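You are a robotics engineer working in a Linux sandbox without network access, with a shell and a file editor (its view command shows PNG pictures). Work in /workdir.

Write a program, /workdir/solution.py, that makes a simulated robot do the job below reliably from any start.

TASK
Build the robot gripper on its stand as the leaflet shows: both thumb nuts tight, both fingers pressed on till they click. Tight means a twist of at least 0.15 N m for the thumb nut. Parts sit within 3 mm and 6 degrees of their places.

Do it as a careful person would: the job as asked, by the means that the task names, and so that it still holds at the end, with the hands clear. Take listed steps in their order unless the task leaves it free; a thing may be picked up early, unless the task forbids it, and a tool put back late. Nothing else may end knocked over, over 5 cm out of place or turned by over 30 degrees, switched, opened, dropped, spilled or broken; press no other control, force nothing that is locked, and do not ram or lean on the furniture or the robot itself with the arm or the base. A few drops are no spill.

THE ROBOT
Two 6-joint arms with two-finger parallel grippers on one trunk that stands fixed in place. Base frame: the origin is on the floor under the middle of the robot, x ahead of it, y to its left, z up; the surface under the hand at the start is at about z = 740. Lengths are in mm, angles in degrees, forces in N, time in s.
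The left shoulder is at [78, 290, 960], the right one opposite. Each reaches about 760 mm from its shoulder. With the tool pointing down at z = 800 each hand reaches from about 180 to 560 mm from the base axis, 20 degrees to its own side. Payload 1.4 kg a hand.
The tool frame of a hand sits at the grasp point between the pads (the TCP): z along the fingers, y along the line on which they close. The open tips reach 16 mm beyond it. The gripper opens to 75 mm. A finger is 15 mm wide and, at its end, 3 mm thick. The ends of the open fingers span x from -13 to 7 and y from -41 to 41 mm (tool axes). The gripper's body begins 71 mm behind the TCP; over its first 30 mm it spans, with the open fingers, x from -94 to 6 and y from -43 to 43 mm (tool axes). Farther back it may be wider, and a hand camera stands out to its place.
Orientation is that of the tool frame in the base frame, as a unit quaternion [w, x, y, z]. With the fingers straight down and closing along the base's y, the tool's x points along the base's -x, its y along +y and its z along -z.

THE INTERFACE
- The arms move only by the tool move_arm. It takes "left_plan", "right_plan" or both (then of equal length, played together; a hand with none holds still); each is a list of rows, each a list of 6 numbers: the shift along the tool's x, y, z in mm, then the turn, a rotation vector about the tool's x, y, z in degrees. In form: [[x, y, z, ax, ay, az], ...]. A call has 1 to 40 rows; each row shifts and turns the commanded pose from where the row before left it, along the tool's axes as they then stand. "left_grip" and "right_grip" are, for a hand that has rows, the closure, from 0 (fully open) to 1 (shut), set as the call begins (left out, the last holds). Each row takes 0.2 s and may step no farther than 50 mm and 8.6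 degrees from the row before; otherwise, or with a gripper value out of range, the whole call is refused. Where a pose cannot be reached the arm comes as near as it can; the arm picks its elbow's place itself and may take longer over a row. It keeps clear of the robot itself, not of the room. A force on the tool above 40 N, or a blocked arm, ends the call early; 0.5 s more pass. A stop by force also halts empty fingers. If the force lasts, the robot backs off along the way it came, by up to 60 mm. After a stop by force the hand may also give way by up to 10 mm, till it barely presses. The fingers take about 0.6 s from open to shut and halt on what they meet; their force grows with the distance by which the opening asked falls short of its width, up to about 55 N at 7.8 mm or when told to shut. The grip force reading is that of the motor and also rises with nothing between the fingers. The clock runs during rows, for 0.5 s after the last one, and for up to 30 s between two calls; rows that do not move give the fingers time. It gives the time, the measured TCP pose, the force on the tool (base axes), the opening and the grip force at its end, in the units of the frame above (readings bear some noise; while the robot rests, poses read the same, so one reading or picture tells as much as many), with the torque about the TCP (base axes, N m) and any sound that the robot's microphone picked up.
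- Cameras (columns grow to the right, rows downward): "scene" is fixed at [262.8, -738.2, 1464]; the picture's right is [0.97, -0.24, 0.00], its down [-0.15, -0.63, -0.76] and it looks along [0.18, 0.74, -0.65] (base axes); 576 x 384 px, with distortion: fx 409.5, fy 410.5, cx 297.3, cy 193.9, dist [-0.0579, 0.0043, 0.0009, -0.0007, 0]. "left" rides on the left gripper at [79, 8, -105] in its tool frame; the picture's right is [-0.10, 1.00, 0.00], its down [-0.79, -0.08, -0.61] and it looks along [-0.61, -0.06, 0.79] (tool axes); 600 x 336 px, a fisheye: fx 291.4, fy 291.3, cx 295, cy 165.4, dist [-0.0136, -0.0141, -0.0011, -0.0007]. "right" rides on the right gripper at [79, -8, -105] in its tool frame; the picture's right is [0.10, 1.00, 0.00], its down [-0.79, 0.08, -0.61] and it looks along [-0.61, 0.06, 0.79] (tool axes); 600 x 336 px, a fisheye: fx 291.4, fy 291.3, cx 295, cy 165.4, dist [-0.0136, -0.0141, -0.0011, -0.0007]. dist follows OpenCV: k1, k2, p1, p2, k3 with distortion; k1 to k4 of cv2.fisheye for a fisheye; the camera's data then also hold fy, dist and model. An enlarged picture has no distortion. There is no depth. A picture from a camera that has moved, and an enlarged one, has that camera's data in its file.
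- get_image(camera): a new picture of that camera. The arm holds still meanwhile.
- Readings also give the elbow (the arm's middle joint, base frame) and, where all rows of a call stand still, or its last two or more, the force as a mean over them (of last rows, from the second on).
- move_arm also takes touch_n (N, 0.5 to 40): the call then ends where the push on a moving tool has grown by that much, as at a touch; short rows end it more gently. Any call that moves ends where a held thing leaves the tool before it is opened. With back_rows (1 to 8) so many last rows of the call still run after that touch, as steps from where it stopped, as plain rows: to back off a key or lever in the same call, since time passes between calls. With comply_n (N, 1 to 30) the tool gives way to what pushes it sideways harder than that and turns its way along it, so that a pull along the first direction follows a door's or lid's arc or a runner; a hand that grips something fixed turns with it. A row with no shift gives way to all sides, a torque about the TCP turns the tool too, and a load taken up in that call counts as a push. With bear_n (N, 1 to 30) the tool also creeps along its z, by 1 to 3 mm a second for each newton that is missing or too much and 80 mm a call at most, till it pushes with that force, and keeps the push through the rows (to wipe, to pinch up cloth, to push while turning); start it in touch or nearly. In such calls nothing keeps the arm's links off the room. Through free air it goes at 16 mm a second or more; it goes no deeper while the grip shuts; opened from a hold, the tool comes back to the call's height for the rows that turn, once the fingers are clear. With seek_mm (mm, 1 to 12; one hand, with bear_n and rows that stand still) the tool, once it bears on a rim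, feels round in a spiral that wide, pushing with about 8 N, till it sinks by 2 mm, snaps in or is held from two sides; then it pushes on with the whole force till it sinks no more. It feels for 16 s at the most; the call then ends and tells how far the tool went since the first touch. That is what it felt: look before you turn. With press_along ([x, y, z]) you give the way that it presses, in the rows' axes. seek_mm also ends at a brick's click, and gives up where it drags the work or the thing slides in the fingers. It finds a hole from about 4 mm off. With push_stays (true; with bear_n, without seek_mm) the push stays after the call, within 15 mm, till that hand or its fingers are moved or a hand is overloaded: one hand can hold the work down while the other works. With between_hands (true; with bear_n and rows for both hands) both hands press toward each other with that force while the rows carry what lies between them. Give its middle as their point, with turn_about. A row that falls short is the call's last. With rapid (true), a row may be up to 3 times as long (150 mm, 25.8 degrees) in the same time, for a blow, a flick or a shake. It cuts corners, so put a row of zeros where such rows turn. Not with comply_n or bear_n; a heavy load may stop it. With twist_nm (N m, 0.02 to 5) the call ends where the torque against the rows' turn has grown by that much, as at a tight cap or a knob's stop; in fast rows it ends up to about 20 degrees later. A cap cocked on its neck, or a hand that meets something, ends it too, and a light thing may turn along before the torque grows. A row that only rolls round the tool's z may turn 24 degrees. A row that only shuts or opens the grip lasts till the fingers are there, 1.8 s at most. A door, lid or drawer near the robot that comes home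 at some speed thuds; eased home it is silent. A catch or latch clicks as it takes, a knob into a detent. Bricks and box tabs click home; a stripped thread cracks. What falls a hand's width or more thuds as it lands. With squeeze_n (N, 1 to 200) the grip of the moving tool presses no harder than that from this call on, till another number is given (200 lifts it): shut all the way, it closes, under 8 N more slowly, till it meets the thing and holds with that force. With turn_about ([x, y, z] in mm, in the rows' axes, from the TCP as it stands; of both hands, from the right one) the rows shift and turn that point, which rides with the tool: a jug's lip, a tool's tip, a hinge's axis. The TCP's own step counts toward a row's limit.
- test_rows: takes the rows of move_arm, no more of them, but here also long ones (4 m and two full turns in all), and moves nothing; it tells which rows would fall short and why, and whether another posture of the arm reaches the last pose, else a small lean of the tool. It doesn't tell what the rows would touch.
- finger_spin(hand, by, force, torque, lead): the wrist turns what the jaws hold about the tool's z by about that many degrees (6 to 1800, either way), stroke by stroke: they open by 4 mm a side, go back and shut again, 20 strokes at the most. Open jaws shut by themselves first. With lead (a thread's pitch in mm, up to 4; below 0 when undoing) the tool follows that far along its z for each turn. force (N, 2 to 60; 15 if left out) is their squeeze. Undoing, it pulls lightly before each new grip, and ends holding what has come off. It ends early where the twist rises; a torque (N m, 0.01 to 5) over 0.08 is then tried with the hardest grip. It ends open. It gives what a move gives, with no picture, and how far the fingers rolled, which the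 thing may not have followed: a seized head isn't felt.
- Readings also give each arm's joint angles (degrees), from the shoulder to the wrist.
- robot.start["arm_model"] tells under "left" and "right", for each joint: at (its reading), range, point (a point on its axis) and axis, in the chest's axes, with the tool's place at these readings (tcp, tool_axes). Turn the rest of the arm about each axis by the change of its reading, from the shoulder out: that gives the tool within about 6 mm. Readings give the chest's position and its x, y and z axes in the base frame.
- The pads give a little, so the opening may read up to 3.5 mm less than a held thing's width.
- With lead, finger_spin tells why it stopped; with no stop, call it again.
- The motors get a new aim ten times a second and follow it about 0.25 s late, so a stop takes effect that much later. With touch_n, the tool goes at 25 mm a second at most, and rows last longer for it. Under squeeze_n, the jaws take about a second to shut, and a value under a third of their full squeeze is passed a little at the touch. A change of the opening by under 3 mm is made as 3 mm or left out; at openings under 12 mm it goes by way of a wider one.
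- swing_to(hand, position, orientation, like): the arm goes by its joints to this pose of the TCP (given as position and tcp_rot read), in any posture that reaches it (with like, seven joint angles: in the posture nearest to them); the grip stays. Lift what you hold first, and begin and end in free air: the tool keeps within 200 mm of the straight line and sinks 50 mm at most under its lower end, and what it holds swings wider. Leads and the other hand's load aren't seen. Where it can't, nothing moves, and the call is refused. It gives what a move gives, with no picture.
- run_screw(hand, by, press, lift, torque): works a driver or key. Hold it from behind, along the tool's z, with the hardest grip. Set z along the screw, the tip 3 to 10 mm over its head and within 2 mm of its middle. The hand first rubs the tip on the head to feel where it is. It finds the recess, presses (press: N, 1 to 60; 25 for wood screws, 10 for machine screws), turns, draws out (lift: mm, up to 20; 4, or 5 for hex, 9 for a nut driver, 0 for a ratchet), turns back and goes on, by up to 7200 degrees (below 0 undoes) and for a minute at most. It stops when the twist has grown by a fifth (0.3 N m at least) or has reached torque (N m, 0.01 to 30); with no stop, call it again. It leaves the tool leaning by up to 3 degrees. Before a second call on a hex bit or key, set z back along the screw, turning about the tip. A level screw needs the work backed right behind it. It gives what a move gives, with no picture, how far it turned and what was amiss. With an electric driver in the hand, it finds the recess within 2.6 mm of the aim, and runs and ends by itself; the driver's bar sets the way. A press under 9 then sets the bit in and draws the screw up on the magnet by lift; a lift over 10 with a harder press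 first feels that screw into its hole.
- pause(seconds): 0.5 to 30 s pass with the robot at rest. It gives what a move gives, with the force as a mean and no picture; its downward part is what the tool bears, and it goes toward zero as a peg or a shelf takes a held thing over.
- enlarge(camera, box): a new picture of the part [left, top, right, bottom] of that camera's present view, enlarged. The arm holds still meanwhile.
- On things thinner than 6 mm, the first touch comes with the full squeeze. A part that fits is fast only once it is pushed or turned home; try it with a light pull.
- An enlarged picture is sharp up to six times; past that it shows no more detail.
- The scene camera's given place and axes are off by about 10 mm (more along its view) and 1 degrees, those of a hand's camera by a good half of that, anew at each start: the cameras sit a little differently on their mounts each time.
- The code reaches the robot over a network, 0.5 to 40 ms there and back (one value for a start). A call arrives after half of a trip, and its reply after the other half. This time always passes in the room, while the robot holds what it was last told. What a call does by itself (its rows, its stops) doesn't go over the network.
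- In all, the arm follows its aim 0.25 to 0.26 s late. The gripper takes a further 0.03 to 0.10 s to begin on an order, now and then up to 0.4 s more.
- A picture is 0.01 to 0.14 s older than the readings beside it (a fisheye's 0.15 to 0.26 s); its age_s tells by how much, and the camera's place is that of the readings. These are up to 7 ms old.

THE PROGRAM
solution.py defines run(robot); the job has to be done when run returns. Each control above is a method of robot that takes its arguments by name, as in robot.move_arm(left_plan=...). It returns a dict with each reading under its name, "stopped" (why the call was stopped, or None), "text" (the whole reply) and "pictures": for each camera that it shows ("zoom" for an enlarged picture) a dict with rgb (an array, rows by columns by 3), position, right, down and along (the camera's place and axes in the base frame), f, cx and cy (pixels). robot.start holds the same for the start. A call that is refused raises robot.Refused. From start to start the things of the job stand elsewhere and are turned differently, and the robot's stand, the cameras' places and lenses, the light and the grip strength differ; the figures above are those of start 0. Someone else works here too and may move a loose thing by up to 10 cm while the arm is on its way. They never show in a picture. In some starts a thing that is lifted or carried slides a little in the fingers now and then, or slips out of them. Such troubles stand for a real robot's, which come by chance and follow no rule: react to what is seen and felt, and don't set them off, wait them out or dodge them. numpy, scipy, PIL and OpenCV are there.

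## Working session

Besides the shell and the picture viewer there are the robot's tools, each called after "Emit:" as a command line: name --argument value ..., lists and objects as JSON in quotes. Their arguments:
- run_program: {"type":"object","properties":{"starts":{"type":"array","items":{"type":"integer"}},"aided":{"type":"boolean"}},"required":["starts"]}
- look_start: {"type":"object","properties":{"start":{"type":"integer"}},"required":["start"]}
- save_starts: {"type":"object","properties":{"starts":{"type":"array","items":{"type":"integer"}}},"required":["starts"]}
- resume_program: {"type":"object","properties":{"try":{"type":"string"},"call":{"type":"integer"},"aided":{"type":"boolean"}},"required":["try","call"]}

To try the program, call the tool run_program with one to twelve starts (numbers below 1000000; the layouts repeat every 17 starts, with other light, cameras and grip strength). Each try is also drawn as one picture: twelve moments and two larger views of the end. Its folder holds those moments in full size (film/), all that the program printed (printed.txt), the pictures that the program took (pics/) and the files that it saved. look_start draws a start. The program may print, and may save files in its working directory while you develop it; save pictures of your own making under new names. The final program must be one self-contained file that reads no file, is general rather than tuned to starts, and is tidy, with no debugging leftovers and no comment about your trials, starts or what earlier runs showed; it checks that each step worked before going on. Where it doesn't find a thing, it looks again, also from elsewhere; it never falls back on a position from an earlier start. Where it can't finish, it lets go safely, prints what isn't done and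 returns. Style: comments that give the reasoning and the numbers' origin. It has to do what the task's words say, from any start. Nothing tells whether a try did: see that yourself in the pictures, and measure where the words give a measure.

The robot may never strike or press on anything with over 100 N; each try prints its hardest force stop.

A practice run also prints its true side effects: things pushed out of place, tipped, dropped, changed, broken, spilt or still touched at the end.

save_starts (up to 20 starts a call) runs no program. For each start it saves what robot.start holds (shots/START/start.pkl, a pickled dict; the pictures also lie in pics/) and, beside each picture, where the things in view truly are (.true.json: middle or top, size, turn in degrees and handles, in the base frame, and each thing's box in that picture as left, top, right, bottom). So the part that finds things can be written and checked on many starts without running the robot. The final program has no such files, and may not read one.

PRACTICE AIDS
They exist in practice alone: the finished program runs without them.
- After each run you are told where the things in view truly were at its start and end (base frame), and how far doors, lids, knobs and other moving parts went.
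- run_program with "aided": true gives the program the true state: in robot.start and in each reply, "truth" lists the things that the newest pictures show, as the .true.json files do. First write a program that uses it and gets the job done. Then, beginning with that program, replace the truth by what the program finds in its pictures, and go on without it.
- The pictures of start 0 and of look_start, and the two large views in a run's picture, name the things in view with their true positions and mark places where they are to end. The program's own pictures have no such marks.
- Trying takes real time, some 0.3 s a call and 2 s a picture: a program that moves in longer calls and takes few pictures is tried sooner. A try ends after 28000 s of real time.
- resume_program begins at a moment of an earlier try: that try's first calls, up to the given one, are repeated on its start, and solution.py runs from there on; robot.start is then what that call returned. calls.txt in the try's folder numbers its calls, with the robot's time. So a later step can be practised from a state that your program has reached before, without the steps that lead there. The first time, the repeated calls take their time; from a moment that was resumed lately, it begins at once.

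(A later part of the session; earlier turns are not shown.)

```bash
cd /workdir; cat src/e_arm.py src/f_space.py
```

```text
from d_shapes import *


# ----------------------------------------------------------------------------------------------
# One arm: its readings, its errors, and moves that allow for the friction in its joints.
# ----------------------------------------------------------------------------------------------

# A joint follows only once its aim leads it by a dead band. Degrees, from slow moves both ways all
# over the workspace: a fixed part, and a part for each 300 mm of the hand's lever about the joint.
BAND = np.array([0.37, 0.05, 0.30, 0.60, 0.70, 0.58])
BAND_PER_LOAD = np.array([0.0, 0.92, 0.50, 0.90, 0.30, 0.0])
SAG = np.array([0.0, -0.08, -0.18, 0.0, 0.0, 0.0])  # where the middle of the band lies, for each 300 mm
STIFFNESS = np.radians([80.0, 80.0, 80.0, 10.0, 10.0, 10.0]) * 1000  # N mm for each degree of lead

# What sets the true pose apart from the read one, with usual values and their spread: the joints'
# zeros (6), their sag under the hand's weight (6), their play (6), the camera's seat on the hand (6),
# and the shift (3) and tilt (2) of the arm's foot.
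USUAL_ERRORS = np.r_[0, 0, -0.5, 0, 0, 0, 0, 0.42, 0.49, 1.13, 1.84, 0, -0.19, -0.05, -0.02, -0.05, -0.12, -0.12,
                     np.zeros(6), 2.77, -0.43, -2.37, 0, -0.86]
ERROR_SPREAD = np.r_[0.45, 0.2, 0.25, 2.7, 1.5, 2.2, 0.01, 0.1, 0.15, 0.2, 0.4, 0.01, np.full(6, 0.03),
                     4, 4, 9, 0.45, 0.45, 0.45, 1.3, 1.3, 1.3, 0.22, 0.22]

# The robot stops a hand that comes near its own body. These balls on the hand (x, y, z, radius) and
# this corner of the shoulder beam (x, lowest z, highest z) match what test_rows tells, to about 12 mm.
GUARD_BALLS = np.array([(-22, 32, -46, 34), (-22, -32, -46, 34), (-73, 0, -149, 46), (79, 0, -125, 15), (0, 0, 0, 6)], float)
GUARD_BEAM = 171, 800, 864
UPPER_ARM_RADIUS = 54


class Halt(Exception):
    """A step can't go on as planned."""


class Arm:
    def __init__(self, robot, side):
        self.robot, self.side = robot, side
        self.told = Chain(robot.start["arm_model"][side], np.array(robot.start["chest position"], float))
        # The readings are best for a hand that hangs 330 mm before its shoulder, whatever the zeros are.
        hanging = pose(rot_y(180), self.told.foot * [1, 1, 0] + [330, 0, 900])
        self.drift = self.told.jacobian(self.told.joints(hanging))[:3]
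        self.errors = USUAL_ERRORS.copy()
        self.forget_fix()
        self.lens = robot.start["pictures"][side]
        self.trim = np.zeros((2, 6))  # what the dead bands lately came to beyond BAND, backward and forward
        self.kick = np.tile([0.12, 0, 0, -0.1, -0.05, 0], (2, 1))  # the same for short pulses
        self.opening = OPEN  # as ordered
        self.greys = []  # the middling colour of each wide picture, which is the table's
        self.held, self.span = None, 0.0  # (thing, its pose in the tool frame), and its width there
        self.lost_aim = True  # the commanded pose is known only roughly until the next swing_to
        self.snapped = False  # whether the microphone has caught a snap
        self.take(robot.start)
        self.aim = self.read.copy()
        self.told_mount = inv(self.told.tool(self.read)) @ camera_pose(self.lens)

    def take(self, reply):
        """Merge the joint readings (good to 0.04 degrees) with the pose reading (0.15 mm, 0.05 degrees)."""
        q = np.array(reply[self.side + "_joint angles"], float)[JOINTS]
        told = pose(Rotation.from_quat(np.roll(reply[self.side + "_tcp_rot"], -1)).as_matrix(),
                    reply[self.side + "_position"])
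        T, weight = self.told.tool(q), np.repeat([0.04 / 0.15, 0.04 / 0.05], 3)
        J = self.told.jacobian(q) * weight[:, None]
        miss = np.r_[told[:3, 3] - T[:3, 3], turn_of(told[:3, :3] @ T[:3, :3].T)] * weight
        self.read = q + np.linalg.solve(J.T @ J + np.eye(6), J.T @ miss)
        self.width = float(reply[self.side + "_width"])
        self.force = np.array(reply[self.side + "_contact_force"], float)
        self.moment = np.array(reply[self.side + "_moment"], float)
        self.reply = reply
        self.snapped = self.snapped or "snap" in reply.get("text", "")

    # The true pose ---------------------------------------------------------------------------

    def true_chain(self, errors):
        return self.told.as_built(errors[24:27] - self.drift @ errors[:6], errors[27:])

    def forget_fix(self):
        """Close pictures correct the chain for one place and posture; go back to the one for all places."""
        self.chain, self.fixed = self.true_chain(self.errors), False

    def loads(self, q):
        """The lever of the hand's weight about each joint, in units of 300 mm."""
        places, turns = self.told.links(q)
        weight = places[3] + 55 * turns[3][..., 2]
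        levers = [np.sum((weight - p) * turns[0][..., 0], -1) for p in places[:3]]
        nod = -self.chain.sign * np.cross(turns[1][..., 0], weight - places[3])[..., 2]
        return np.stack([0 * nod] + levers + [nod, 0 * nod], -1) / 300

    def band(self, q):
        return BAND + BAND_PER_LOAD * np.abs(self.loads(q))

    def lift(self, q):
        """The lead that bears the part in hand, which the robot's own controller knows nothing of."""
        weight = self.held[0].kind.mass * 9.81 if self.held else 0.0
        return np.degrees(self.told.jacobian(q)[2]) * weight / STIFFNESS

    def at_rest(self):
        """The aims that lie in the middle of the dead bands."""
        return self.read + SAG * self.loads(self.read) + self.lift(self.read)

    def slack(self):
        """Where each joint stands in its play, from -1 to 1."""
        return np.clip((self.aim - self.read) / (0.7 * self.band(self.read)), -1, 1)

    def bias(self, q, slack, errors=None):
        errors = self.errors if errors is None else errors
        return errors[:6] + errors[6:12] * self.loads(q) + errors[12:18] * slack

    def joints(self):
        return self.read + self.bias(self.read, self.slack())

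    def tool(self):
        return self.chain.tool(self.joints())

    def mount(self, errors=None):
        return self.told_mount @ delta((self.errors if errors is None else errors)[18:24])

    def camera(self):
        return self.tool() @ self.mount()

    def margin(self, q):
        """Degrees from true joint angles to the limits, which hold for the read ones; 3 mm to the
        robot's guard count as a degree."""
        read = q - self.errors[:6]
        (shoulder, elbow, _, wrist), turns = self.told.links(np.nan_to_num(read))
        balls = wrist[..., None, :] + (self.told.hand + GUARD_BALLS[:, :3]) @ np.swapaxes(turns[3], -1, -2)
        front, low, high = GUARD_BEAM
        beam = np.hypot(np.maximum(balls[..., 0] - front, 0), np.maximum(np.abs(balls[..., 2] - (low + high) / 2) - (high - low) / 2, 0))
        to, along = balls - shoulder[..., None, :], unit(elbow - shoulder)[..., None, :]
        upper = norm(to - np.maximum((to * along).sum(-1), -60)[..., None] * along) - UPPER_ARM_RADIUS
        return np.minimum(self.chain.margin(read), ((np.minimum(beam, upper) - GUARD_BALLS[:, 3]).min(-1) - 8) / 3)

    # Moves -----------------------------------------------------------------------------------

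    def send(self, aims, opening=None, **options):
        """Play commanded joint angles, a row for each; steps that are too long for a row are split.
        Tells whether the call ran to its end."""
        rows, before, longest = [], self.aim, 3 if options.get("rapid") else 1
        was = self.aim, self.read  # dev
        for aim in aims:
            for count in range(1, 60):
                tools = self.told.tool(np.linspace(before, aim, count + 1))
                steps = np.array([delta_of(inv(a) @ b) for a, b in zip(tools, tools[1:])])
                if norm(steps[:, :3]).max() < 49 * longest and norm(steps[:, 3:]).max() < 8.5 * longest:
                    break
            rows += steps.tolist()
            before = aim
        if opening is not None:
            self.opening = float(np.clip(opening, 0, OPEN))
        for first in range(0, len(rows), 40):
            order = {self.side + "_plan": rows[first:first + 40], self.side + "_grip": 1 - self.opening / OPEN}
            self.take(self.robot.move_arm(**order, **options))
            if self.reply["stopped"] or "out of reach" in self.reply["text"]:
                self.aim, self.lost_aim = self.read.copy(), True
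                return False
        self.aim = np.array(before, float)
        DATA('send', side=self.side, was=was, aims=aims, read=self.read, band=self.band(self.read), loads=self.loads(self.read), held=self.held and self.held[0].kind.name, trim=self.trim, force=self.force)  # dev
        return True

    def lead(self, path):
        """The aims under which the true joints follow a path: each moving joint is led by its dead
        band, and one that has nothing to do keeps its aim. Also gives each joint's last direction."""
        start = self.joints()
        path = np.vstack([start, path])
        moving = np.ptp(path, axis=0) > 0.025
        aims, way, now = [], np.zeros(6), self.aim - start
        for before, q in zip(path, path[1:]):
            way = np.where(moving & (np.abs(q - before) > 0.004), np.sign(q - before), way)
            band = self.band(q) + np.where(way > 0, self.trim[1], self.trim[0])
            aims.append(np.where(way != 0, q - self.bias(q, way) + way * band + self.lift(q), start + now))
        return np.array(aims), way

    def follow(self, path, opening=None, rest=1, free=True, **options):
        """Move along true joint angles, and stand still for rest rows. In free air, what the joints
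        fall short by goes into the dead bands for the next move."""
        aims, way = self.lead(path)
        done = self.send(np.vstack([aims, np.tile(aims[-1], (rest, 1))]), opening, **options)
        DATA('follow', goal=path[-1], got=self.joints(), way=way, free=free, rest=rest, J=self.chain.jacobian(self.joints()))  # dev
        if done and free and rest:
            short = np.clip((path[-1] - self.joints()) * way, -0.5, 0.5)
            self.trim = np.clip(self.trim + 0.35 * short * [way < 0, way > 0], -0.5, 0.5)
        return done

    def paced(self, corners, step=42.0):
        """A joint path through corners, at step mm a row, easing off toward its end."""
        corners = np.vstack([self.joints(), corners])
        fine = np.vstack([np.linspace(a, b, 12, endpoint=False) for a, b in zip(corners, corners[1:])] + [corners[-1]])
        tools = self.chain.tool(fine)
        turned = np.degrees(norm((tools[1:, :3, :3] - tools[:-1, :3, :3]).reshape(-1, 9)) / np.sqrt(2))
        along = np.r_[0, np.cumsum(np.maximum(norm(np.diff(tools[:, :3, 3], axis=0)), 5.6 * turned) + 1e-6)]
        marks, pace = [along[-1]], min(step, 3.0)
        while marks[-1] > 1.3 * pace:
            marks.append(marks[-1] - pace)
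            pace = min(step, 2.4 * pace)
        return np.array([np.interp(marks[::-1], along, angle) for angle in fine.T]).T

    def straight(self, goal, start=None):
        """Joint angles along the straight line to a tool pose, 6 mm apart at most."""
        start = self.tool() if start is None else start
        change = turn_of(goal[:3, :3] @ start[:3, :3].T)
        shares = np.linspace(0, 1, int(max(norm(goal[:3, 3] - start[:3, 3]) / 6, norm(change) / 3)) + 2)[1:]
        path = self.chain.joints(poses(np.array([turn(s * change) for s in shares]) @ start[:3, :3],
                                       start[:3, 3] + np.outer(shares, goal[:3, 3] - start[:3, 3])))
        if self.margin(path).min() < 0.5:
            raise Halt("out of the %s arm's reach" % self.side)
        return path

    def glide(self, goal, step=14.0, opening=None, **options):
        return self.follow(self.paced(self.straight(goal), step), opening, **options)

    def nudge(self, point, miss, tolerance):
        """Make up for a small miss (shift of a point, turn) with as few joints as will do, since each
        adds an error of its own. A joint that is led steadily sticks and then jumps by half a degree, so
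        it gets a pulse instead; afterwards all aims rest in the middle of their dead bands."""
        J, miss = self.chain.jacobian(self.joints(), point) / tolerance[:, None], miss / tolerance
        cost, step = miss @ miss, None
        for mask in range(1, 64):
            used = (mask >> np.arange(6)) % 2 == 1
            tried = np.zeros(6)
            tried[used] = np.linalg.solve(J[:, used].T @ J[:, used] + 0.02 * np.eye(used.sum()), J[:, used].T @ miss)
            left = np.sum((J @ tried - miss) ** 2) + np.sum((J * used * (0.04 + 0.15 * np.abs(tried))) ** 2)
            if left < cost:
                cost, step = left, tried
        if step is None:
            return False
        way, before = np.sign(step), self.joints()
        rest = self.at_rest()
        pulse = rest + way * (self.band(self.read) + np.where(way > 0, self.kick[1], self.kick[0])) + step / 0.75
        self.send([pulse, pulse, rest + step])
        short = np.clip((step - self.joints() + before) * way, -0.3, 0.3)
        self.kick = np.clip(self.kick + 0.8 * short * [way < 0, way > 0], -0.6, 1.0)
        LOG('   nudge', step, self.joints() - before)  # dev
        return True

    def push(self, point, force, rows=4):
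        """Lead the joints so far that the hand pushes with a force (N, base axes) at a point."""
        torque = np.degrees(self.chain.jacobian(self.joints(), point)[:3].T @ force)
        aim = self.read + torque / STIFFNESS + np.tanh(torque / STIFFNESS / 0.3) * self.band(self.read)
        return self.send(np.vstack([np.linspace(self.aim, aim, rows + 1)[1:], aim, aim]))

    def relax(self, rows=1, opening=None):
        """Take the lead off all joints, so that the hand bears on nothing."""
        return self.send(np.linspace(self.aim, self.at_rest(), rows + 1)[1:], opening)

    def wait(self, rows=1, opening=None, **options):
        return self.send(np.tile(self.aim, (rows, 1)), opening, **options)

    def find_aim(self):
        """Rows are steps from the commanded pose, which drifts from the one reckoned here by about 1 mm in
        30 calls, and which a stop leaves unknown. A swing to the very place of the hand fixes it again."""
        aim = self.at_rest()
        T = self.told.tool(aim)
        try:
            self.take(self.robot.swing_to(hand=self.side, position=T[:3, 3].tolist(),
                                          orientation=np.roll(Rotation.from_matrix(T[:3, :3]).as_quat(), 1).tolist(),
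                                          like=np.insert(aim, 2, 0).tolist()))
        except self.robot.Refused:
            return
        if not self.reply["stopped"]:
            self.aim, self.lost_aim = aim, False

    # Pictures --------------------------------------------------------------------------------

    def pixel(self, point):
        """Where a point (camera frame) lies in the plain fisheye picture."""
        angle = np.arctan2(norm(point[..., :2]), point[..., 2])
        bent = angle * (1 + sum(k * angle ** (2 * i + 2) for i, k in enumerate(self.lens["dist"])))
        return self.lens["f"] * bent[..., None] * unit(point[..., :2]) + [self.lens["cx"], self.lens["cy"]]

    def picture(self, centre, radius):
        """An enlarged picture of a ball round centre (base frame), with the state of the arm."""
        seen = apply(inv(self.camera()), centre)
        size = np.array(self.lens["rgb"].shape[1::-1])
        half = np.clip(self.lens["f"] * np.arctan(radius / norm(seen)), 50, size[1] / 2)  # 50: sixfold
        middle = np.clip(self.pixel(seen), half, size - half)
        box = np.r_[middle - half, middle + half].round().astype(int).tolist()
        picture = Picture(self.robot.enlarge(camera=self.side, box=box)["pictures"]["zoom"])
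        picture.arm, picture.read, picture.slack = self, self.read.copy(), self.slack()
        picture.pose, picture.hand = self.camera(), (hand_model(round(self.width, 1)), inv(self.mount()))
        if radius >= 100 or not self.greys:
            self.greys.append(np.median(picture.logs[::4, ::4].reshape(-1, 3), 0))
        picture.grey = np.median(self.greys, 0)
        return picture
from e_arm import *
from itertools import islice, product


# ----------------------------------------------------------------------------------------------
# The room round the arms: what stands where, how much air a pose leaves, and ways through it.
# ----------------------------------------------------------------------------------------------

FAR = 40.0  # gaps are not told apart beyond this
CELL = 10.0  # surface points are first tried in bunches of this size
BUNCH = 0.87 * CELL  # how far a point may lie from its bunch's middle
LIFTS = [(4, 0), (8, 0), (14, 0), (10, 10), (22, 0), (16, 16), (30, 10), (20, 30)]  # degrees: up, and back
SIDESTEPS = np.array([length * rot_z(a) @ rot_y(slant) @ Z for length in (35, 90) for slant in (0, 25, 55, 85)
                      for a in range(0, 360, 45 if slant else 360)])


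class Thing:
    """Something that stands on the table or in the gripper being built. kind is None for a fixture."""

    def __init__(self, kind, where, model=None, likely=1.0):
        self.kind, self.pose, self.model = kind, where, model or kind.model
        self.likely = likely  # how well the pictures bear it out, from 0 to 1
        self.built = False

    def middle(self):
        return apply(self.pose, self.model.middle)

    def __repr__(self): return '%s@%s/%.2f' % (self.kind.name if self.kind else 'fix', self.middle().round().astype(int).tolist(), self.likely)  # dev


class Bulk:
    """Convex pieces packed into one array, for a quick lower bound of the distance to them."""

    def __init__(self, pieces):
        planes = [(p if isinstance(p, Hull) else Hull(p.corners)).planes for p in pieces]
        most = max(len(p) for p in planes)
        self.planes = np.array([np.resize(p, (most, 4)) for p in planes], np.float32)

    def depth(self, points):
        return (self.planes[..., :3] @ points.T.astype(np.float32) + self.planes[..., 3:]).max(1).min(0)


JAW_BULK, BODY_BULK = Bulk(ONE_JAW.pieces), Bulk(PALM.pieces + CAMERA_BOOM.pieces)


@lru_cache(maxsize=None)
def bulk_of(model):
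    return Bulk(model.pieces)


@lru_cache(maxsize=None)
def bunches(model):
    """The middles of the cells that a model's skin passes through, and each skin point's cell."""
    cells, index = np.unique(np.floor(model.skin() / CELL), axis=0, return_inverse=True)
    return (cells + 0.5) * CELL, index.ravel()


def hand_depth(points, width):
    folded = np.c_[points[:, 0], np.abs(points[:, 1]) - width / 2, points[:, 2]]
    return np.minimum(JAW_BULK.depth(folded), BODY_BULK.depth(points))


def hand_corners(width):
    jaw = ONE_JAW.corners + [0, width / 2, 0]
    return np.vstack([jaw, jaw * [1, -1, 1], PALM.corners, CAMERA_BOOM.corners])


def least_depth(depth, model, T):
    """The least of depth(points) over the skin of a model that stands at T."""
    middles, index = bunches(model)
    rough = depth(apply(T, middles))
    near = rough < min(rough.min() + 2 * BUNCH, FAR + BUNCH)
    return float(depth(apply(T, model.skin()[near[index]])).min()) if near.any() else FAR


HAND_BALLS = np.array([(-44, 0, -115, 45), (-44, 0, -65, 80), (-15, 35, -20, 35), (-15, -35, -20, 35),
                       (0, 0, 0, 45), (35, 0, -110, 25), (86, 0, -113, 28)], float)
BALL_RADII = np.r_[55, 55, 50, 50, 50, 50, 42, 42, 42, HAND_BALLS[:, 3]]


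def arm_balls(arm, q):
    """The middles of balls that cover an arm: nine for its links, then those of the hand."""
    (shoulder, elbow, hinge, wrist), turns = arm.chain.links(q)
    middles = [(shoulder + elbow) / 2] + [elbow + s * (hinge - elbow) for s in (0, 0.25, 0.5, 0.75, 1)]
    middles += [wrist + s * turns[1][..., 0] for s in (0, 55, -55)]
    middles += [wrist + turns[3] @ (arm.chain.hand + ball[:3]) for ball in HAND_BALLS]
    return np.stack(middles, -2)


class Room:
    def __init__(self, robot):
        self.robot = robot
        self.arms = [Arm(robot, side) for side in ("left", "right")]
        self.table = 740.0
        self.things = []
        self.walls = [block((-200, 125), 420, (0, 1000))]  # the robot's trunk and shoulder beam
        self.random = np.random.default_rng(1)

    def other(self, arm):
        return self.arms[arm is self.arms[0]]

    def holder(self, thing):
        return next((arm for arm in self.arms if arm.held and arm.held[0] is thing), None)

    def standing(self, skip=()):
        held = [arm.held[0] for arm in self.arms if arm.held]
        return [t for t in self.things if t not in skip and t not in held]

    def hand_gap(self, T, width, skip=(), floor=True):
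        """Air between a hand and the table, the walls and the things."""
        corners = apply(T, hand_corners(width))
        gap = min([FAR] + [wall.depth(corners).min() for wall in self.walls])
        if floor:
            gap = min(gap, corners[:, 2].min() - self.table)
        back = inv(T)
        things = self.standing(skip)
        if things:
            reach = hand_depth(apply(back, [t.middle() for t in things]), width)
            for thing, distance in zip(things, reach):
                if distance - thing.model.radius < gap:
                    gap = min(gap, least_depth(lambda p: hand_depth(p, width), thing.model, back @ thing.pose))
        return gap

    def part_gap(self, model, T, skip=(), floor=True):
        """Air between a part at T and everything else."""
        corners = apply(T, model.corners)
        gap = min([FAR] + [wall.depth(corners).min() for wall in self.walls])
        if floor:
            gap = min(gap, corners[:, 2].min() - self.table)
        for thing in self.standing(skip):
            if norm(thing.middle() - apply(T, model.middle)) - thing.model.radius - model.radius < gap:
                gap = min(gap, least_depth(bulk_of(model).depth, thing.model, inv(T) @ thing.pose))
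        return gap

    def hidden(self, eye, marks, skip=()):
        """Which of some points lie behind a thing, seen from an eye."""
        lost, middle = np.zeros(len(marks), bool), marks.mean(0)
        for thing in self.standing(skip):
            if norm(thing.middle() - (eye + middle) / 2) < thing.model.radius + norm(eye - middle) / 2:
                lost |= thing.model.hit(apply(inv(thing.pose), eye), (marks - eye) @ thing.pose[:3, :3])[0] < 0.99
        return lost

    def link_gap(self, arm, q):
        """Air round the forearm and the wrist."""
        balls, radii = arm_balls(arm, q)[3:9], BALL_RADII[3:9]
        gap = min([FAR, (balls[:, 2] - radii).min() - self.table] + [(w.depth(balls) - radii).min() for w in self.walls[1:]])
        for thing in self.standing():
            if (norm(balls - thing.middle()) - radii).min() - thing.model.radius < gap:
                gap = min(gap, (bulk_of(thing.model).depth(apply(inv(thing.pose), balls)) - radii).min())
        return gap

    def arms_gap(self, arm, q, other_q=None):
        """Air between the two arms and their loads, for one or many joint angles q of the first."""
        covers = []
        for one, angles in ((arm, q), (self.other(arm), self.other(arm).joints() if other_q is None else other_q)):
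            balls, radii = arm_balls(one, angles), BALL_RADII
            if one.held:
                thing, grip = one.held
                load = (one.chain.tool(angles) @ np.r_[apply(grip, thing.model.middle), 1])[..., None, :3]
                balls, radii = np.concatenate([balls, load], -2), np.r_[radii, thing.model.radius]
            covers.append((balls, radii))
        (a, ra), (b, rb) = covers
        return (norm(a[..., None, :] - b) - ra[:, None] - rb).min((-2, -1))

    def gap(self, arm, q, alone=False):
        """Air round an arm, as it is now opened and laden, at joint angles q."""
        T = arm.chain.tool(q)
        gap = min(self.hand_gap(T, arm.width if arm.held else max(arm.width, arm.opening)), self.link_gap(arm, q))
        if arm.held:
            gap = min(gap, self.part_gap(arm.held[0].model, T @ arm.held[1]))
        return gap if alone else min(gap, self.arms_gap(arm, q) - 10)

    def route(self, arm, goal, tight=False):
        """Corners of a free way in joint space, or None. It keeps air all round; near an end that has
        less, the air only has to grow with the distance from that end. tight: make do with less air."""
        start, (air, growth) = arm.joints(), (10.0, 0.07) if tight else (22.0, 0.2)
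        ends = [(arm.chain.tool(q)[:3, 3], self.gap(arm, q)) for q in (start, goal)]
        least_margin = min(3.0, arm.margin(start), arm.margin(goal)) - 0.5

        def free(a, b):
            path = np.linspace(a, b, int(np.abs((b - a) * [10, 10, 8, 5, 4, 2.5]).sum() / 16) + 2)
            if arm.margin(path).min() < least_margin:
                return False
            for q in path[np.argsort(np.arange(len(path)) % 4, kind="stable")]:
                place = arm.chain.tool(q)[:3, 3]
                if self.gap(arm, q) < min([air] + [gap - 1.0 + growth * norm(place - end) for end, gap in ends]):
                    return False
            return True

        def raised(q, by, back):
            """Lifted from the shoulder, which is always in reach, and drawn in by the elbow."""
            q = q + [0, -by - back, 1.3 * back, -0.3 * back, 0, 0]
            return np.clip(q, arm.chain.limits[:, 0] + 6, arm.chain.limits[:, 1] - 6)

        def ways_out(q, sidestep):
            """(cost, corners) of free ways up from an end, if need be after a straight step into more air."""
            firsts = [[q]]
            if sidestep:
                steps = arm.chain.joints(poses(np.eye(3), SIDESTEPS) @ arm.chain.tool(q))
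                steps = sorted(steps[arm.margin(steps) > least_margin], key=lambda p: -self.gap(arm, p))
                firsts += [[q, p] for p in islice((p for p in steps if free(q, p)), 2)]
            ways = [(6 * len(first), first) for first in firsts]
            ways += [(cost + by + back / 2, way + [raised(way[-1], by, back)]) for cost, way in ways for by, back in LIFTS]
            return [(cost, way) for cost, way in ways if len(way) == 1 or free(*way[-2:])]

        if free(start, goal):
            return [goal]
        for sidestep in (False, True):
            pairs = product(ways_out(start, sidestep), ways_out(goal, sidestep))
            for (_, out), (_, into) in sorted(pairs, key=lambda pair: pair[0][0] + pair[1][0])[1:200]:
                if free(out[-1], into[-1]):
                    return out[1:] + into[::-1]
        return None

    def travel(self, arm, goal, opening=None, rest=1):
        """Bring an arm to joint angles by a free way; the other arm makes room where it has to."""
        if not arm.margin(goal) > 0:
            raise Halt("out of the %s arm's reach" % arm.side)
        if arm.lost_aim and self.gap(arm, arm.joints()) > 20:
            arm.find_aim()
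        corners = self.route(arm, goal) if self.arms_gap(arm, goal) > 25 else None
        if corners is None and not self.other(arm).held and self.park(self.other(arm)):
            corners = self.route(arm, goal)
        corners = corners or self.route(arm, goal, tight=True)
        if corners is None:
            raise Halt("no free way for the %s arm" % arm.side)
        if not arm.follow(arm.paced(corners), opening, rest):
            raise Halt("the %s arm met something on its way" % arm.side)

    def park(self, arm):
        """Draw an arm back to its own side, high over the table."""
        goal = np.array([-12.0, 0.0, 85.0, 75.0, 90.0, 0.0])
        corners = self.route(arm, goal) or self.route(arm, goal, tight=True)
        return corners is not None and arm.follow(arm.paced(corners), rest=0)
```

```bash
cd /workdir; cat src/b_fit.py src/g_look.py
```

```text
from a_geom import *
from functools import cached_property


# ----------------------------------------------------------------------------------------------
# Pictures, and the fitting of models to their edges.
# ----------------------------------------------------------------------------------------------

# Brightness, strength of colour and hue (degrees) against the table's grey: the ranges that take in
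# about nine tenths of the pixels of each material, in light and in shade.
ANY = (-999, 999)
TINTS = {"orange": (ANY, (0.5, 9), (-20, 12)), "brass": (ANY, (0.6, 9), (12, 30)), "wood": (ANY, (0.3, 1.7), (4, 24)),
         "green": (ANY, (0.3, 9), (28, 140)), "blue": (ANY, (0.4, 9), (155, 205)), "navy": (ANY, (0.4, 9), (155, 205)),
         "black": ((-9, -0.7), (0, 0.9), ANY), "steel": ((-1.6, 9), (0, 0.5), ANY), "slate": ((-1.8, 0), (0, 0.25), ANY),
         "cream": ((-1, 9), (0, 0.35), ANY), "bright": ((-1.2, 9), (0, 0.35), ANY), "white": ((0.25, 9), (0, 0.35), ANY),
         "glare": ((0.4, 9), ANY, ANY), "table": ((-0.75, 0.22), (0, 0.2), ANY)}


class Picture:
    """An enlarged picture, which is a plain pinhole view. Its frame: x right, y down, z along."""

    def __init__(self, data):
        self.rgb = np.asarray(data["rgb"])
        self.f, self.centre = float(data["f"]), np.array([data["cx"], data["cy"]], float)
        self.size = np.array(self.rgb.shape[1::-1])
        self.told = camera_pose(data)
        self.grey = None  # the bare table's colour, as this camera shows it

    def pixels(self, points):
        return self.f * points[..., :2] / np.maximum(points[..., 2:], 1.0) + self.centre

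    def rays(self, pixels):
        flat = (np.asarray(pixels, float) - self.centre) / self.f
        return np.concatenate([flat, np.ones(flat.shape[:-1] + (1,))], -1)

    def holds(self, pixels, margin=3):
        return ((pixels >= margin) & (pixels < self.size - 1 - margin)).all(-1)

    @cached_property
    def slopes(self):
        """Colour gradients, in units of the picture's grain. A logarithm evens out light and shade."""
        image = self.rgb.astype(np.float32)
        image = cv2.GaussianBlur(np.log(image + 0.35 * image.mean() + 4), (0, 0), 0.9)
        dx, dy = cv2.Scharr(image, -1, 1, 0) / 32, cv2.Scharr(image, -1, 0, 1) / 32
        grain = max(float(np.median(np.sqrt((dx * dx + dy * dy).sum(-1)))), 0.004)
        return dx / grain, dy / grain

    @cached_property
    def logs(self):
        """Logarithms of brightness, of red over blue, and of green over both."""
        logs = np.log(cv2.GaussianBlur(self.rgb.astype(np.float32), (0, 0), 1.0) + 6)
        return logs @ np.array([[1, 1, 1], [3, 0, -3], [-1.5, 3, -1.5]], np.float32).T / 3

    @cached_property
    def tints(self):
        """For each tint, the pixels that could have it."""
        light, red, green = np.moveaxis(self.logs - self.grey.astype(np.float32), -1, 0)
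        values = light, np.hypot(red, green), (np.degrees(np.arctan2(green, red)) + 90) % 360 - 90
        return {name: np.all([(v >= low) & (v <= high) for v, (low, high) in zip(values, ranges)], 0)
                for name, ranges in TINTS.items()}


def camera_pose(data):
    axes = np.array([data["right"], data["down"], data["along"]], float).T
    return pose(Rotation.from_matrix(axes).as_matrix(), data["position"])


def sample(image, pixels):
    pixels = pixels.astype(np.float32)
    return cv2.remap(image, pixels[..., 0], pixels[..., 1], cv2.INTER_LINEAR, borderMode=cv2.BORDER_CONSTANT)


def visible_edges(picture, model, T, others=(), spacing=5.0):
    """A model's edge points that the picture shows, about spacing pixels apart, with their normals
    in the picture. T is the model's pose in the camera; others are (model, pose) that may hide it."""
    eye = inv(T)[:3, 3]
    points, along = model.lines(eye)
    seen = apply(T, points)
    pixels = picture.pixels(seen)
    tangent = picture.pixels(seen + EDGE_STEP * along @ T[:3, :3].T) - pixels
    length = norm(tangent)
    marks = np.floor(np.cumsum(np.minimum(length, spacing)) / spacing + 1e-6)
    keep = np.flatnonzero((np.diff(marks, prepend=0) > 0) & picture.holds(pixels) & (seen[:, 2] > 20))
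    reach = 1 - 0.4 / norm(seen[keep])
    clear = model.hit(eye, points[keep] - eye)[0] > reach
    for other, where in others:
        back = inv(where)
        clear &= other.hit(back[:3, 3], seen[keep] @ back[:3, :3].T)[0] > reach
    keep = keep[clear]
    return points[keep], unit(tangent[keep])[:, ::-1] * [1, -1]


def edge_profiles(picture, pixels, normals, reach):
    """Edge strength across each model edge, from -reach to reach pixels."""
    steps = np.arange(-reach - 1, reach + 2)
    tangents = normals[:, ::-1] * [-1, 1]
    line = pixels[:, None] + steps[:, None] * normals[:, None]
    dx, dy = (sum(sample(g, line + s * tangents[:, None]) for s in (-1.7, 0, 1.7)) / 3 for g in picture.slopes)
    nx, ny = (normals[:, i, None, None].astype(np.float32) for i in (0, 1))
    across, slant = norm(dx * nx + dy * ny), norm(dx * ny - dy * nx)
    return across, slant


def edge_marks(picture, pixels, normals, reach):
    """Candidate edges across each model edge: offsets in pixels, and a belief from 0 to 1."""
    across, slant = edge_profiles(picture, pixels, normals, reach)
    before, here, after = across[:, :-2], across[:, 1:-1], across[:, 2:]
    peak = (here > before) & (here >= after)
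    offset = np.arange(-reach, reach + 1) + 0.5 * (after - before) / np.maximum(2 * here - before - after, 1e-6) * peak
    strength = np.maximum(here - 2.2 * slant[:, 1:-1] - 1.0, 0)
    belief = peak * strength / (strength + 3.0)
    best = np.argsort(-belief, 1)[:, :6]
    return np.take_along_axis(offset, best, 1), np.take_along_axis(belief, best, 1)


class Fit:
    """What fit() found: parameters, their covariance, and per term the count of visible edge points
    and the share of them that lie on an edge of the picture."""

    def __init__(self, values, covariance, counts, shares):
        self.values, self.covariance, self.counts, self.shares = values, covariance, counts, shares
        self.spread = np.sqrt(np.diag(covariance))
        self.share = float(np.dot(counts, shares) / max(1, sum(counts)))


def fit(terms, places, spread, reaches=(14, 7, 3), spacing=5.0):
    """Fit parameters so that model edges fall on picture edges.

    terms: (picture, model, what may hide it) each; places(values) gives each term's pose in its
    camera. spread: how far each parameter is expected to lie from zero. Each edge point is drawn to
    all picture edges within its reach by a weight that narrows step by step, so that a wrong
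    neighbour does not hold it."""
    spread = np.asarray(spread, float)
    values, prior = np.zeros(len(spread)), np.diag(spread ** -2.0)
    edges, moved = None, 0.0
    for reach in reaches:
        now = places(values)
        if edges is None or moved > 5:
            edges, moved = [visible_edges(*term[:2], T, term[2], spacing) for term, T in zip(terms, now)], 0.0
        counts = [len(points) for points, _ in edges]
        if not any(counts):
            return Fit(values, np.diag(spread ** 2), counts, [0.0] * len(terms))
        nudged = np.array([places(values + 1e-3 * e) for e in np.eye(len(values))])
        rows, marks = [], []
        for k, ((picture, _, _), (points, normals)) in enumerate(zip(terms, edges)):
            if len(points):
                pixels = picture.pixels(apply(now[k], points))
                others = picture.pixels(np.swapaxes(nudged[:, k, :3, :3] @ points.T + nudged[:, k, :3, 3:], 1, 2))
                rows.append(((others - pixels) * normals).sum(-1).T / 1e-3)
                marks.append(edge_marks(picture, pixels, normals, reach))
        rows, (offsets, beliefs) = np.vstack(rows), (np.vstack(v) for v in zip(*marks))
        step = np.zeros(len(values))
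        for width in np.repeat(np.geomspace(reach / 2, max(0.7, reach / 6), 4), 3):
            weight = beliefs * np.exp(-0.5 * ((offsets - (rows @ step)[:, None]) / width) ** 2)
            total = weight.sum(1)
            aim = (weight * offsets).sum(1) / np.maximum(total, 1e-9)
            # Neighbouring points err alike, so each counts as a tenth of a measurement.
            trust = 0.1 * total / (total + 0.15) / width ** 2
            information = rows.T @ (rows * trust[:, None]) + prior
            step = np.linalg.solve(information, rows.T @ (trust * aim) - prior @ values)
        values, moved = values + step, moved + np.abs(rows @ step).max()
    on_edge = np.minimum(1.5 * (beliefs * np.exp(-0.5 * ((offsets - (rows @ step)[:, None]) / 1.2) ** 2)).max(1), 1)
    shares = [float(s.mean()) if len(s) else 0.0 for s in np.split(on_edge, np.cumsum(counts)[:-1])]
    return Fit(values, np.linalg.inv(information), counts, shares)


def shift_scores(picture, solids, reach, others, coarse):
    """Slide the edges of (model, pose in the camera) pairs over the picture, by up to reach pixels in
    steps of coarse. Gives the edge points, and a map of how many of them meet an edge at each shift."""
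    edges = [visible_edges(picture, model, T, [s for s in (*solids, *others) if s[1] is not T], 7.0) for model, T in solids]
    points = np.vstack([apply(T, points) for (points, _), (_, T) in zip(edges, solids)])
    normals = np.vstack([normals for _, normals in edges])
    maps = direction_maps(picture, coarse)
    r = int(reach / coarse) + 1
    padded = np.pad(maps, ((0, 0), (r, r), (r, r)))
    cells = np.minimum((picture.pixels(points) / coarse).astype(int), np.array(maps.shape[:0:-1]) - 1)
    total = np.zeros((2 * r + 1, 2 * r + 1), np.float32)
    for (u, v), b in zip(cells, direction_bins(normals, len(maps))):
        total += padded[b, v:v + 2 * r + 1, u:u + 2 * r + 1]
    return points, total


def best_shift(picture, solids, reach, others=(), coarse=3):
    """The turn about the camera that brings some solids to their best match, and that match from 0 to 1."""
    points, total = shift_scores(picture, solids, reach, others, coarse)
    if len(points) < 8:
        return np.eye(4), 0.0
    cell = np.array(np.unravel_index(total.argmax(), total.shape)[::-1]) - len(total) // 2
    middle = points.mean(0)
    a, b = unit(middle), unit(picture.rays(picture.pixels(middle) + coarse * cell))
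    return pose(turn(np.degrees(np.cross(a, b)))), float(total.max() / len(points))


def best_place(views, solids, reach, coarse=4):
    """The shift in space, up to reach mm each way, at which some solids (base frame) match best in all
    views, and that match. views: (picture, what may hide the solids in it) each."""
    steps = np.linspace(-reach, reach, 37)
    grid = np.stack(np.meshgrid(steps, steps, steps), -1).reshape(len(steps), -1, 3)
    score = -0.03 * norm(grid) / reach
    for picture, others in views:
        back = inv(picture.pose)
        far = norm(apply(back, solids[0][1][:3, 3]))
        points, total = shift_scores(picture, [(m, back @ W) for m, W in solids], 1.5 * reach * picture.f / far, others, coarse)
        if len(points):
            cells = (picture.pixels(points.mean(0) + grid @ picture.pose[:3, :3]) - picture.pixels(points.mean(0))) / coarse
            score += sample(total, cells + len(total) // 2) / (len(points) + 30) / len(views)
    return grid.reshape(-1, 3)[score.argmax()], float(score.max())


def best_slide(picture, model, T, slides, others, coarse=6):
    """Of some shifts in the camera's frame, the one at which most of a model's edge points meet an edge,
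    and how many do beyond chance. Unlike a shift of the picture, this holds for a big thing close by."""
    points, normals = visible_edges(picture, model, T, others, 9.0)
    maps = direction_maps(picture, coarse)
    pixels = picture.pixels(apply(T, points) + slides[:, None])
    u, v = np.moveaxis(np.clip(pixels / coarse, 0, np.array(maps.shape[:0:-1]) - 1).astype(int), -1, 0)
    scores = ((maps[direction_bins(normals, len(maps)), v, u] - 0.15) * picture.holds(pixels)).sum(1)
    return slides[scores.argmax()], float(scores.max())


def direction_bins(normals, count):
    return np.round(np.arctan2(normals[:, 1], normals[:, 0]) / np.pi * count).astype(int) % count


def direction_maps(picture, coarse, count=12):
    """For each of count directions, a shrunk map of where the picture has edges that face that way."""
    cache = picture.__dict__.setdefault("_maps", {})
    if coarse not in cache:
        dx, dy = picture.slopes
        xx, yy, xy = (cv2.blur((a * b).sum(-1), (3, 3)) for a, b in ((dx, dx), (dy, dy), (dx, dy)))
        strength = np.maximum(np.sqrt(np.hypot(xx - yy, 2 * xy)) - 2.0, 0)
        strength /= strength + 3.0
        angle = np.arctan2(2 * xy, xx - yy) / 2
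        maps = []
        for k in range(count):
            one = strength * np.maximum(np.cos(2 * (angle - k * np.pi / count)), 0) ** 6
            one = cv2.dilate(one, np.ones((coarse, coarse), np.uint8))[coarse // 2::coarse, coarse // 2::coarse]
            maps.append(cv2.GaussianBlur(one, (0, 0), 0.6))
        cache[coarse] = np.array(maps)
    return cache[coarse]
from f_space import *
from scipy.optimize import least_squares


# ----------------------------------------------------------------------------------------------
# Looking: where to put a camera, finding the stand, and learning the arms' errors from it.
# ----------------------------------------------------------------------------------------------

def lock_on(picture, model, guesses, reach, hiders, spread):
    """A model's pose in the camera from rough guesses: slide each over the picture, fit the best ones."""
    slid = sorted(((*best_shift(picture, [(model, T)], reach, hiders), T) for T in guesses), key=lambda s: -s[1])
    found = []
    for change, _, T in slid[:3]:
        result = fit([(picture, model, hiders)], lambda v: [change @ T @ delta(v)], spread)
        found.append((change @ T @ delta(result.values), result))
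    return max(found, key=lambda f: f[1].share)


def on_plane(picture, pixels, height):
    """Where the lines of sight through pixels meet a level plane (base frame)."""
    rays = picture.rays(pixels) @ picture.pose[:3, :3].T
    return picture.pose[:3, 3] + rays * ((height - picture.pose[2, 3]) / np.minimum(rays[..., 2:], -1e-3))


class Sight(Room):
    def __init__(self, robot):
        super().__init__(robot)
        self.stand = None
        self.sightings = []  # (arm, joints, slack, stand's pose in the camera, weight matrix)
        self.jaw_sightings = []  # (arm, tool's pose in the camera, weight matrix)

    def viewpoints(self, arm, target, distance, elevation, aside=(-8, 8), above=(6, 16), count=3000):
        """Reachable joint angles that point the camera at a target, with each one's camera place.

        The target is put above the picture's middle by some degrees, where the jaws don't hide it."""
        draw = lambda span: self.random.uniform(*span, count)
        to = target - arm.chain.foot
        # At no pitch and roll the camera looks level, and upside down as it does on a hand that hangs.
        level = np.array([[0.0, 0, 1], [1, 0, 0], [0, 1, 0]])
        gaze = spin(2, np.degrees(np.arctan2(to[1], to[0])) + draw((-100, 100))) @ spin(1, draw(elevation))
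        axes = gaze @ spin(0, draw((-35, 35))) @ level @ spin(0, -draw(above)) @ spin(1, draw(aside))
        places = target - gaze[:, :, 0] * draw(distance)[:, None]
        q = arm.chain.joints(poses(axes, places) @ inv(arm.mount()))
        good = arm.margin(q) > 5
        return q[good], places[good]

    def go_first(self, arm, candidates, costs, accept=None, tries=250):
        """Go to the cheapest joint angles that are free, acceptable and have a way to them."""
        ways = 0
        for k in np.argsort(costs)[:tries]:
            q = candidates[k]
            if self.gap(arm, q, alone=True) < 25 or (self.other(arm).held and self.arms_gap(arm, q) < 40):
                continue
            if accept is None or accept(q):
                try:
                    self.travel(arm, q, rest=2)
                    return True
                except Halt:
                    ways += 1
                    if ways == 4 or arm.lost_aim:
                        break
        return False

    def effort(self, arm, q):
        """Roughly the seconds of travel to joint angles, and more if the other arm has to move away."""
        crowded = norm(arm.chain.tool(q)[..., :3, 3] - self.other(arm).tool()[:3, 3]) < 260
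        return np.abs((q - arm.joints()) * [10, 10, 8, 5, 5, 5]).max(-1) / 200 + 2.0 * crowded

    def look_at(self, arm, target, radius, distance, elevation):
        """A picture of a place from the nearest free viewpoint, or None."""
        q, _ = self.viewpoints(arm, target, distance, elevation)
        return arm.picture(target, radius) if self.go_first(arm, q, self.effort(arm, q)) else None

    # The stand -------------------------------------------------------------------------------

    def find_stand(self):
        """The stand is the one big blue thing. Until it is found, the hands stay 230 mm over the table,
        clear of its 115 mm studs, and short of the leaflet."""
        for x, y, pitch in ((290, 130, 0), (330, 250, 12), (260, 60, 15), (380, 330, 0)):
            for arm in self.arms:
                side = -arm.chain.sign
                tool = pose(rot_z(-25 * side) @ rot_y(180 - pitch), (x, y * side, self.table + 250))
                self.travel(arm, arm.chain.joints(tool), OPEN, rest=2)
                picture = arm.picture(apply(arm.camera(), [0, 0, 100.0]), 1e3)
                if self.spot_stand(picture):
                    return
        raise Halt("the stand is nowhere to be seen")

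    def spot_stand(self, picture):
        blue = picture.tints["navy"].astype(np.uint8)
        _, _, boxes, middles = cv2.connectedComponentsWithStats(cv2.dilate(blue, np.ones((9, 9), np.uint8)))
        for k in 1 + np.argsort(-boxes[1:, 4])[:2]:
            place = on_plane(picture, middles[k], self.table)
            guesses = [inv(picture.pose) @ pose(rot_z(a), place) for a in range(0, 360, 6)]
            T, result = lock_on(picture, STAND, guesses, 0.15 * picture.f, [picture.hand], [30] * 3 + [5] * 3)
            if result.share > 0.45 and result.counts[0] > 80:
                seen = picture.pose @ T
                self.stand = Thing(None, pose(rot_z(heading(seen)), (*seen[:2, 3], self.table + FEET)), STAND)
                self.things.append(self.stand)
                self.note_stand(picture, T, result)
                return True
        return False

    def note_stand(self, picture, T, result):
        # The arm's pose repeats to about 0.6 mm and 0.1 degrees, however sharp the picture is.
        doubt = result.covariance + np.diag(np.repeat([0.6, 0.1], 3) ** 2)
        self.sightings.append((picture.arm, picture.read, picture.slack, T, np.linalg.inv(np.linalg.cholesky(doubt))))
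        self.adjust()

    def see_jaws(self, arm):
        """The jaws in the hand's own camera tie that camera to the tool."""
        picture = arm.picture(arm.tool()[:3, 3], 70)
        model, T = picture.hand
        slid = best_shift(picture, [picture.hand], 0.12 * picture.f)[0] @ T
        T = pose(T[:3, :3], slid[:3, 3])
        result = fit([(picture, model, ())], lambda v: [T @ delta(v)], [4] * 3 + [0.8] * 3, reaches=(14, 10, 6, 3))
        if result.share > 0.35:
            doubt = result.covariance + np.diag(np.repeat([0.3, 0.4], 3) ** 2)
            self.jaw_sightings.append((arm, T @ delta(result.values), np.linalg.inv(np.linalg.cholesky(doubt))))

    def adjust(self):
        """Find the errors of both arms, and the stand's place, that explain all sightings best."""
        guess = self.stand.pose
        count = len(USUAL_ERRORS)

        def unpack(v):
            errors = {arm: USUAL_ERRORS + ERROR_SPREAD * v[k * count:][:count] for k, arm in enumerate(self.arms)}
            x, y, z, a = v[-4:]
            return errors, pose(rot_z(heading(guess) + 5 * a), (guess[0, 3] + 50 * x, guess[1, 3] + 50 * y, 740 + FEET + 0.7 * z))

        def misses(v):
            errors, stand = unpack(v)
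            out = [v]
            for arm in self.arms:
                mount = arm.mount(errors[arm])
                own = [s for s in self.sightings if s[0] is arm]
                if own:
                    q, slack = np.array([s[1] for s in own]), np.array([s[2] for s in own])
                    cameras = arm.true_chain(errors[arm]).tool(q + arm.bias(q, slack, errors[arm])) @ mount
                    out += [s[4] @ delta_of(inv(camera @ s[3]) @ stand) for s, camera in zip(own, cameras)]
                out += [weight @ delta_of(inv(mount @ T)) for a, T, weight in self.jaw_sightings if a is arm]
            return np.concatenate(out)

        start = np.r_[np.concatenate([(arm.errors - USUAL_ERRORS) / ERROR_SPREAD for arm in self.arms]), np.zeros(4)]
        errors, self.stand.pose = unpack(least_squares(misses, start, loss="soft_l1", f_scale=2.5, max_nfev=15).x)
        self.table = self.stand.pose[2, 3] - FEET
        for arm in self.arms:
            arm.errors = errors[arm]
            arm.forget_fix()

    def calibrate(self, views=5):
        """The readings put a hand several degrees from where it is, so each arm looks at the stand from
        postures as unlike as possible. The first views are from far off, while the errors are unknown."""
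        for arm in self.arms:
            self.see_jaws(arm)
        for arm in self.arms:
            visited = []
            for attempt in range(2 * views):
                known = sum(s[0] is arm for s in self.sightings)
                if known >= views:
                    break
                target = apply(self.stand.pose, [0, -10, 45.0])
                q, _ = self.viewpoints(arm, target, (330, 420) if known < 2 else (230, 400),
                                       (40, 75) if known < 2 else (22, 85), aside=(-20, 20), above=(4, 18))
                tips = arm.chain.tool(q)[:, :3, 3]
                high = (tips[:, 2] > self.table + (190 if known < 2 else 125)) & (tips[:, 0] < target[0] + 30)
                q = q[high]
                novelty = np.min([norm((q - v) * [2, 1, 1, 1, 1, 0.6]) for v in visited or [arm.joints()]], 0)
                if not self.go_first(arm, q, -novelty if visited else novelty):
                    continue
                visited.append(arm.joints())
                picture = arm.picture(target, 130 if known < 2 else 100)
                T = inv(picture.pose) @ self.stand.pose
                guesses = [T @ pose(rot_z(a)) for a in ((0, -3, 3, -6, 6) if known < 3 else (0,))]
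                T, result = lock_on(picture, STAND, guesses, (0.2 if known < 3 else 0.06) * picture.f,
                                    [picture.hand], [15] * 3 + [3] * 3)
                if result.share > 0.45 and result.counts[0] > 100:
                    self.note_stand(picture, T, result)
            if sum(s[0] is arm for s in self.sightings) < 3:
                raise Halt("the %s camera can't make out the stand" % arm.side)
            self.see_jaws(arm)
            self.adjust()
```

```bash
cd /workdir; ls shots | head -30; ls shots/0 shots/0/pics 2>/dev/null; cat dev/devrun.py; cat dev/ck.py; cat dev/plantest.py | head -60; cat dev/pt.sh
```

```text
0
1
10
11
12
13
14
15
16
2
3
4
5
6
7
8
9
shots/0:
pics
start.pkl

shots/0/pics:
000_left.json
000_left.png
000_left.true.json
000_right.json
000_right.png
000_right.true.json
000_scene.json
000_scene.png
000_scene.true.json
from wrap import *
from l_main import *
import json
def snap(c):
    c.table=c.stand.pose[2,3]-FEET
    for t in c.things[1:]:
        rests=[shift(0,0,18)] if t.kind is COVER else [shift(0,0,5.7)] if t.kind in (BOARD,MAST) else t.kind.rests if t.kind else [np.eye(4)]
        r=max(rests,key=lambda r:r[2,:3]@t.pose[2,:3]); W=pose(rot_z(heading(t.pose@inv(r))))@r
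        t.pose=shift(*(t.middle()-apply(W,t.model.middle))[:2],c.table)@W
def setup(robot):
    cfg=json.load(open('/workdir/dev/cfg.json'))
    r=Counted(robot)
    if cfg.get('resume'):
        S.n,c=ck.load(cfg['resume'],r)
        c.__class__=Builder
        for k,v in dict(placed={},shunned=[],last_seen=None,fresh_grip=False,fallen=set()).items(): c.__dict__.setdefault(k,v)
        c.__dict__.setdefault('done',list(c.placed))
        for t in c.things: t.likely=max(t.likely,SURE)
        if 'found' in cfg['resume']: snap(c)
        for a in c.arms: a.__dict__.setdefault('snapped',False); a.__dict__.setdefault('fixed',False); a.__dict__.setdefault('span',0); a.__dict__.setdefault('kick',np.tile([0.12,0,0,-0.1,-0.05,0],(2,1)))
    else:
        c=Builder(r)
        for a in c.arms: a.find_aim()
        c.find_all(); checkpoint(c,'found')
    return c,cfg
def run(robot):
    c=None
    try:
        c,cfg=setup(robot)
        if not c.placed: c.set_aside(); checkpoint(c,'0')
        for k,step in enumerate(STEPS[:cfg['until']]):
            if step not in c.done:
                c.bring(step.kind,step)
                if step.thread: c.fasten(step)
                c.done.append(step)
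                checkpoint(c,str(k+1))
        if cfg['until']>=17: c.final_check(); c.withdraw()
    except Exception:
        LOG(traceback.format_exc())
        if c: checkpoint(c,'fail')
    print('done',len(c.done) if c else None)
"""pickling that keeps the identity of module-level kinds and models"""
import pickle, sys
def table():
    import d_shapes as D
    t={}
    for n,v in vars(D).items():
        if isinstance(v,D.Kind) and n.isupper(): t[n]=v; t.setdefault(n+'.model',v.model)
        elif isinstance(v,D.Model) and n.isupper(): t[n]=v
    G=sys.modules.get('i_grasp')
    for k,st in enumerate(G.STEPS if G else ()): t['step%d'%k]=st
    return t
def dump(obj,fn,robot=None):
    import d_shapes as D
    ids={id(v):k for k,v in reversed(list(table().items()))}
    class P(pickle.Pickler):
        def persistent_id(self,o):
            if robot is not None and o is robot: return 'robot'
            return ids.get(id(o))
    with open(fn,'wb') as f: P(f).dump(obj)
def load(fn,robot=None):
    t=table(); t['robot']=robot
    class U(pickle.Unpickler):
        def persistent_load(self,k): return t[k]
    with open(fn,'rb') as f: return U(f).load()
from sv import *
from i_grasp import *
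import ck,time,devlog,io
def load_c(d):
    n,c=ck.load(d+'/ck_found.pkl'); c.__class__=Planner; c.placed={}
    for a in c.arms: a.snapped=False
    for t in c.things[1:]:
        rests=[shift(0,0,18)] if t.kind is COVER else [shift(0,0,5.7)] if t.kind in (BOARD,MAST) else t.kind.rests if t.kind else [np.eye(4)]
        r=max(rests,key=lambda r:r[2,:3]@t.pose[2,:3]); W=pose(rot_z(heading(t.pose@inv(r))))@r
        t.pose=shift(*(t.middle()-apply(W,t.model.middle))[:2],c.table)@W
    return c
if __name__=='__main__':
  for d in sys.argv[1:]:
    c=load_c(d); t0=time.time(); w=c.walled_in(); print(d,c.stand.pose[:2,3].round(),'walled',w,round(time.time()-t0,1))
    for step in [None]*len(w)+STEPS:
        t0=time.time(); t=c.loose(step.kind)[0] if step else w.pop(); devlog.S.f=io.StringIO()
        try: c.plan(t,step); h,b=devlog.S.path[-1]; l=devlog.S.f.getvalue()[17:-1]
        except Halt as e: print('  FAIL',t); l=''
        if l and (float(l.split('/')[1].split()[1])>11 or not step): print('  ',l,round(time.time()-t0,1),flush=True)
        if step: t.pose=step.seat(c); t.built=True; c.placed[step]=t
        elif l: t.pose=b.choice(h)[0]
cd /workdir; (python dev/plantest.py runs/014_start* runs/016_start1* > tmp/p1.txt &  python dev/plantest.py runs/015_start* runs/016_start[24]* > tmp/p2.txt; wait); cat tmp/p1.txt tmp/p2.txt | sed 's/\[ */[/g; s/  */ /g; s/\. / /g; s/\.\]/]/g' > tmp/p.txt
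```

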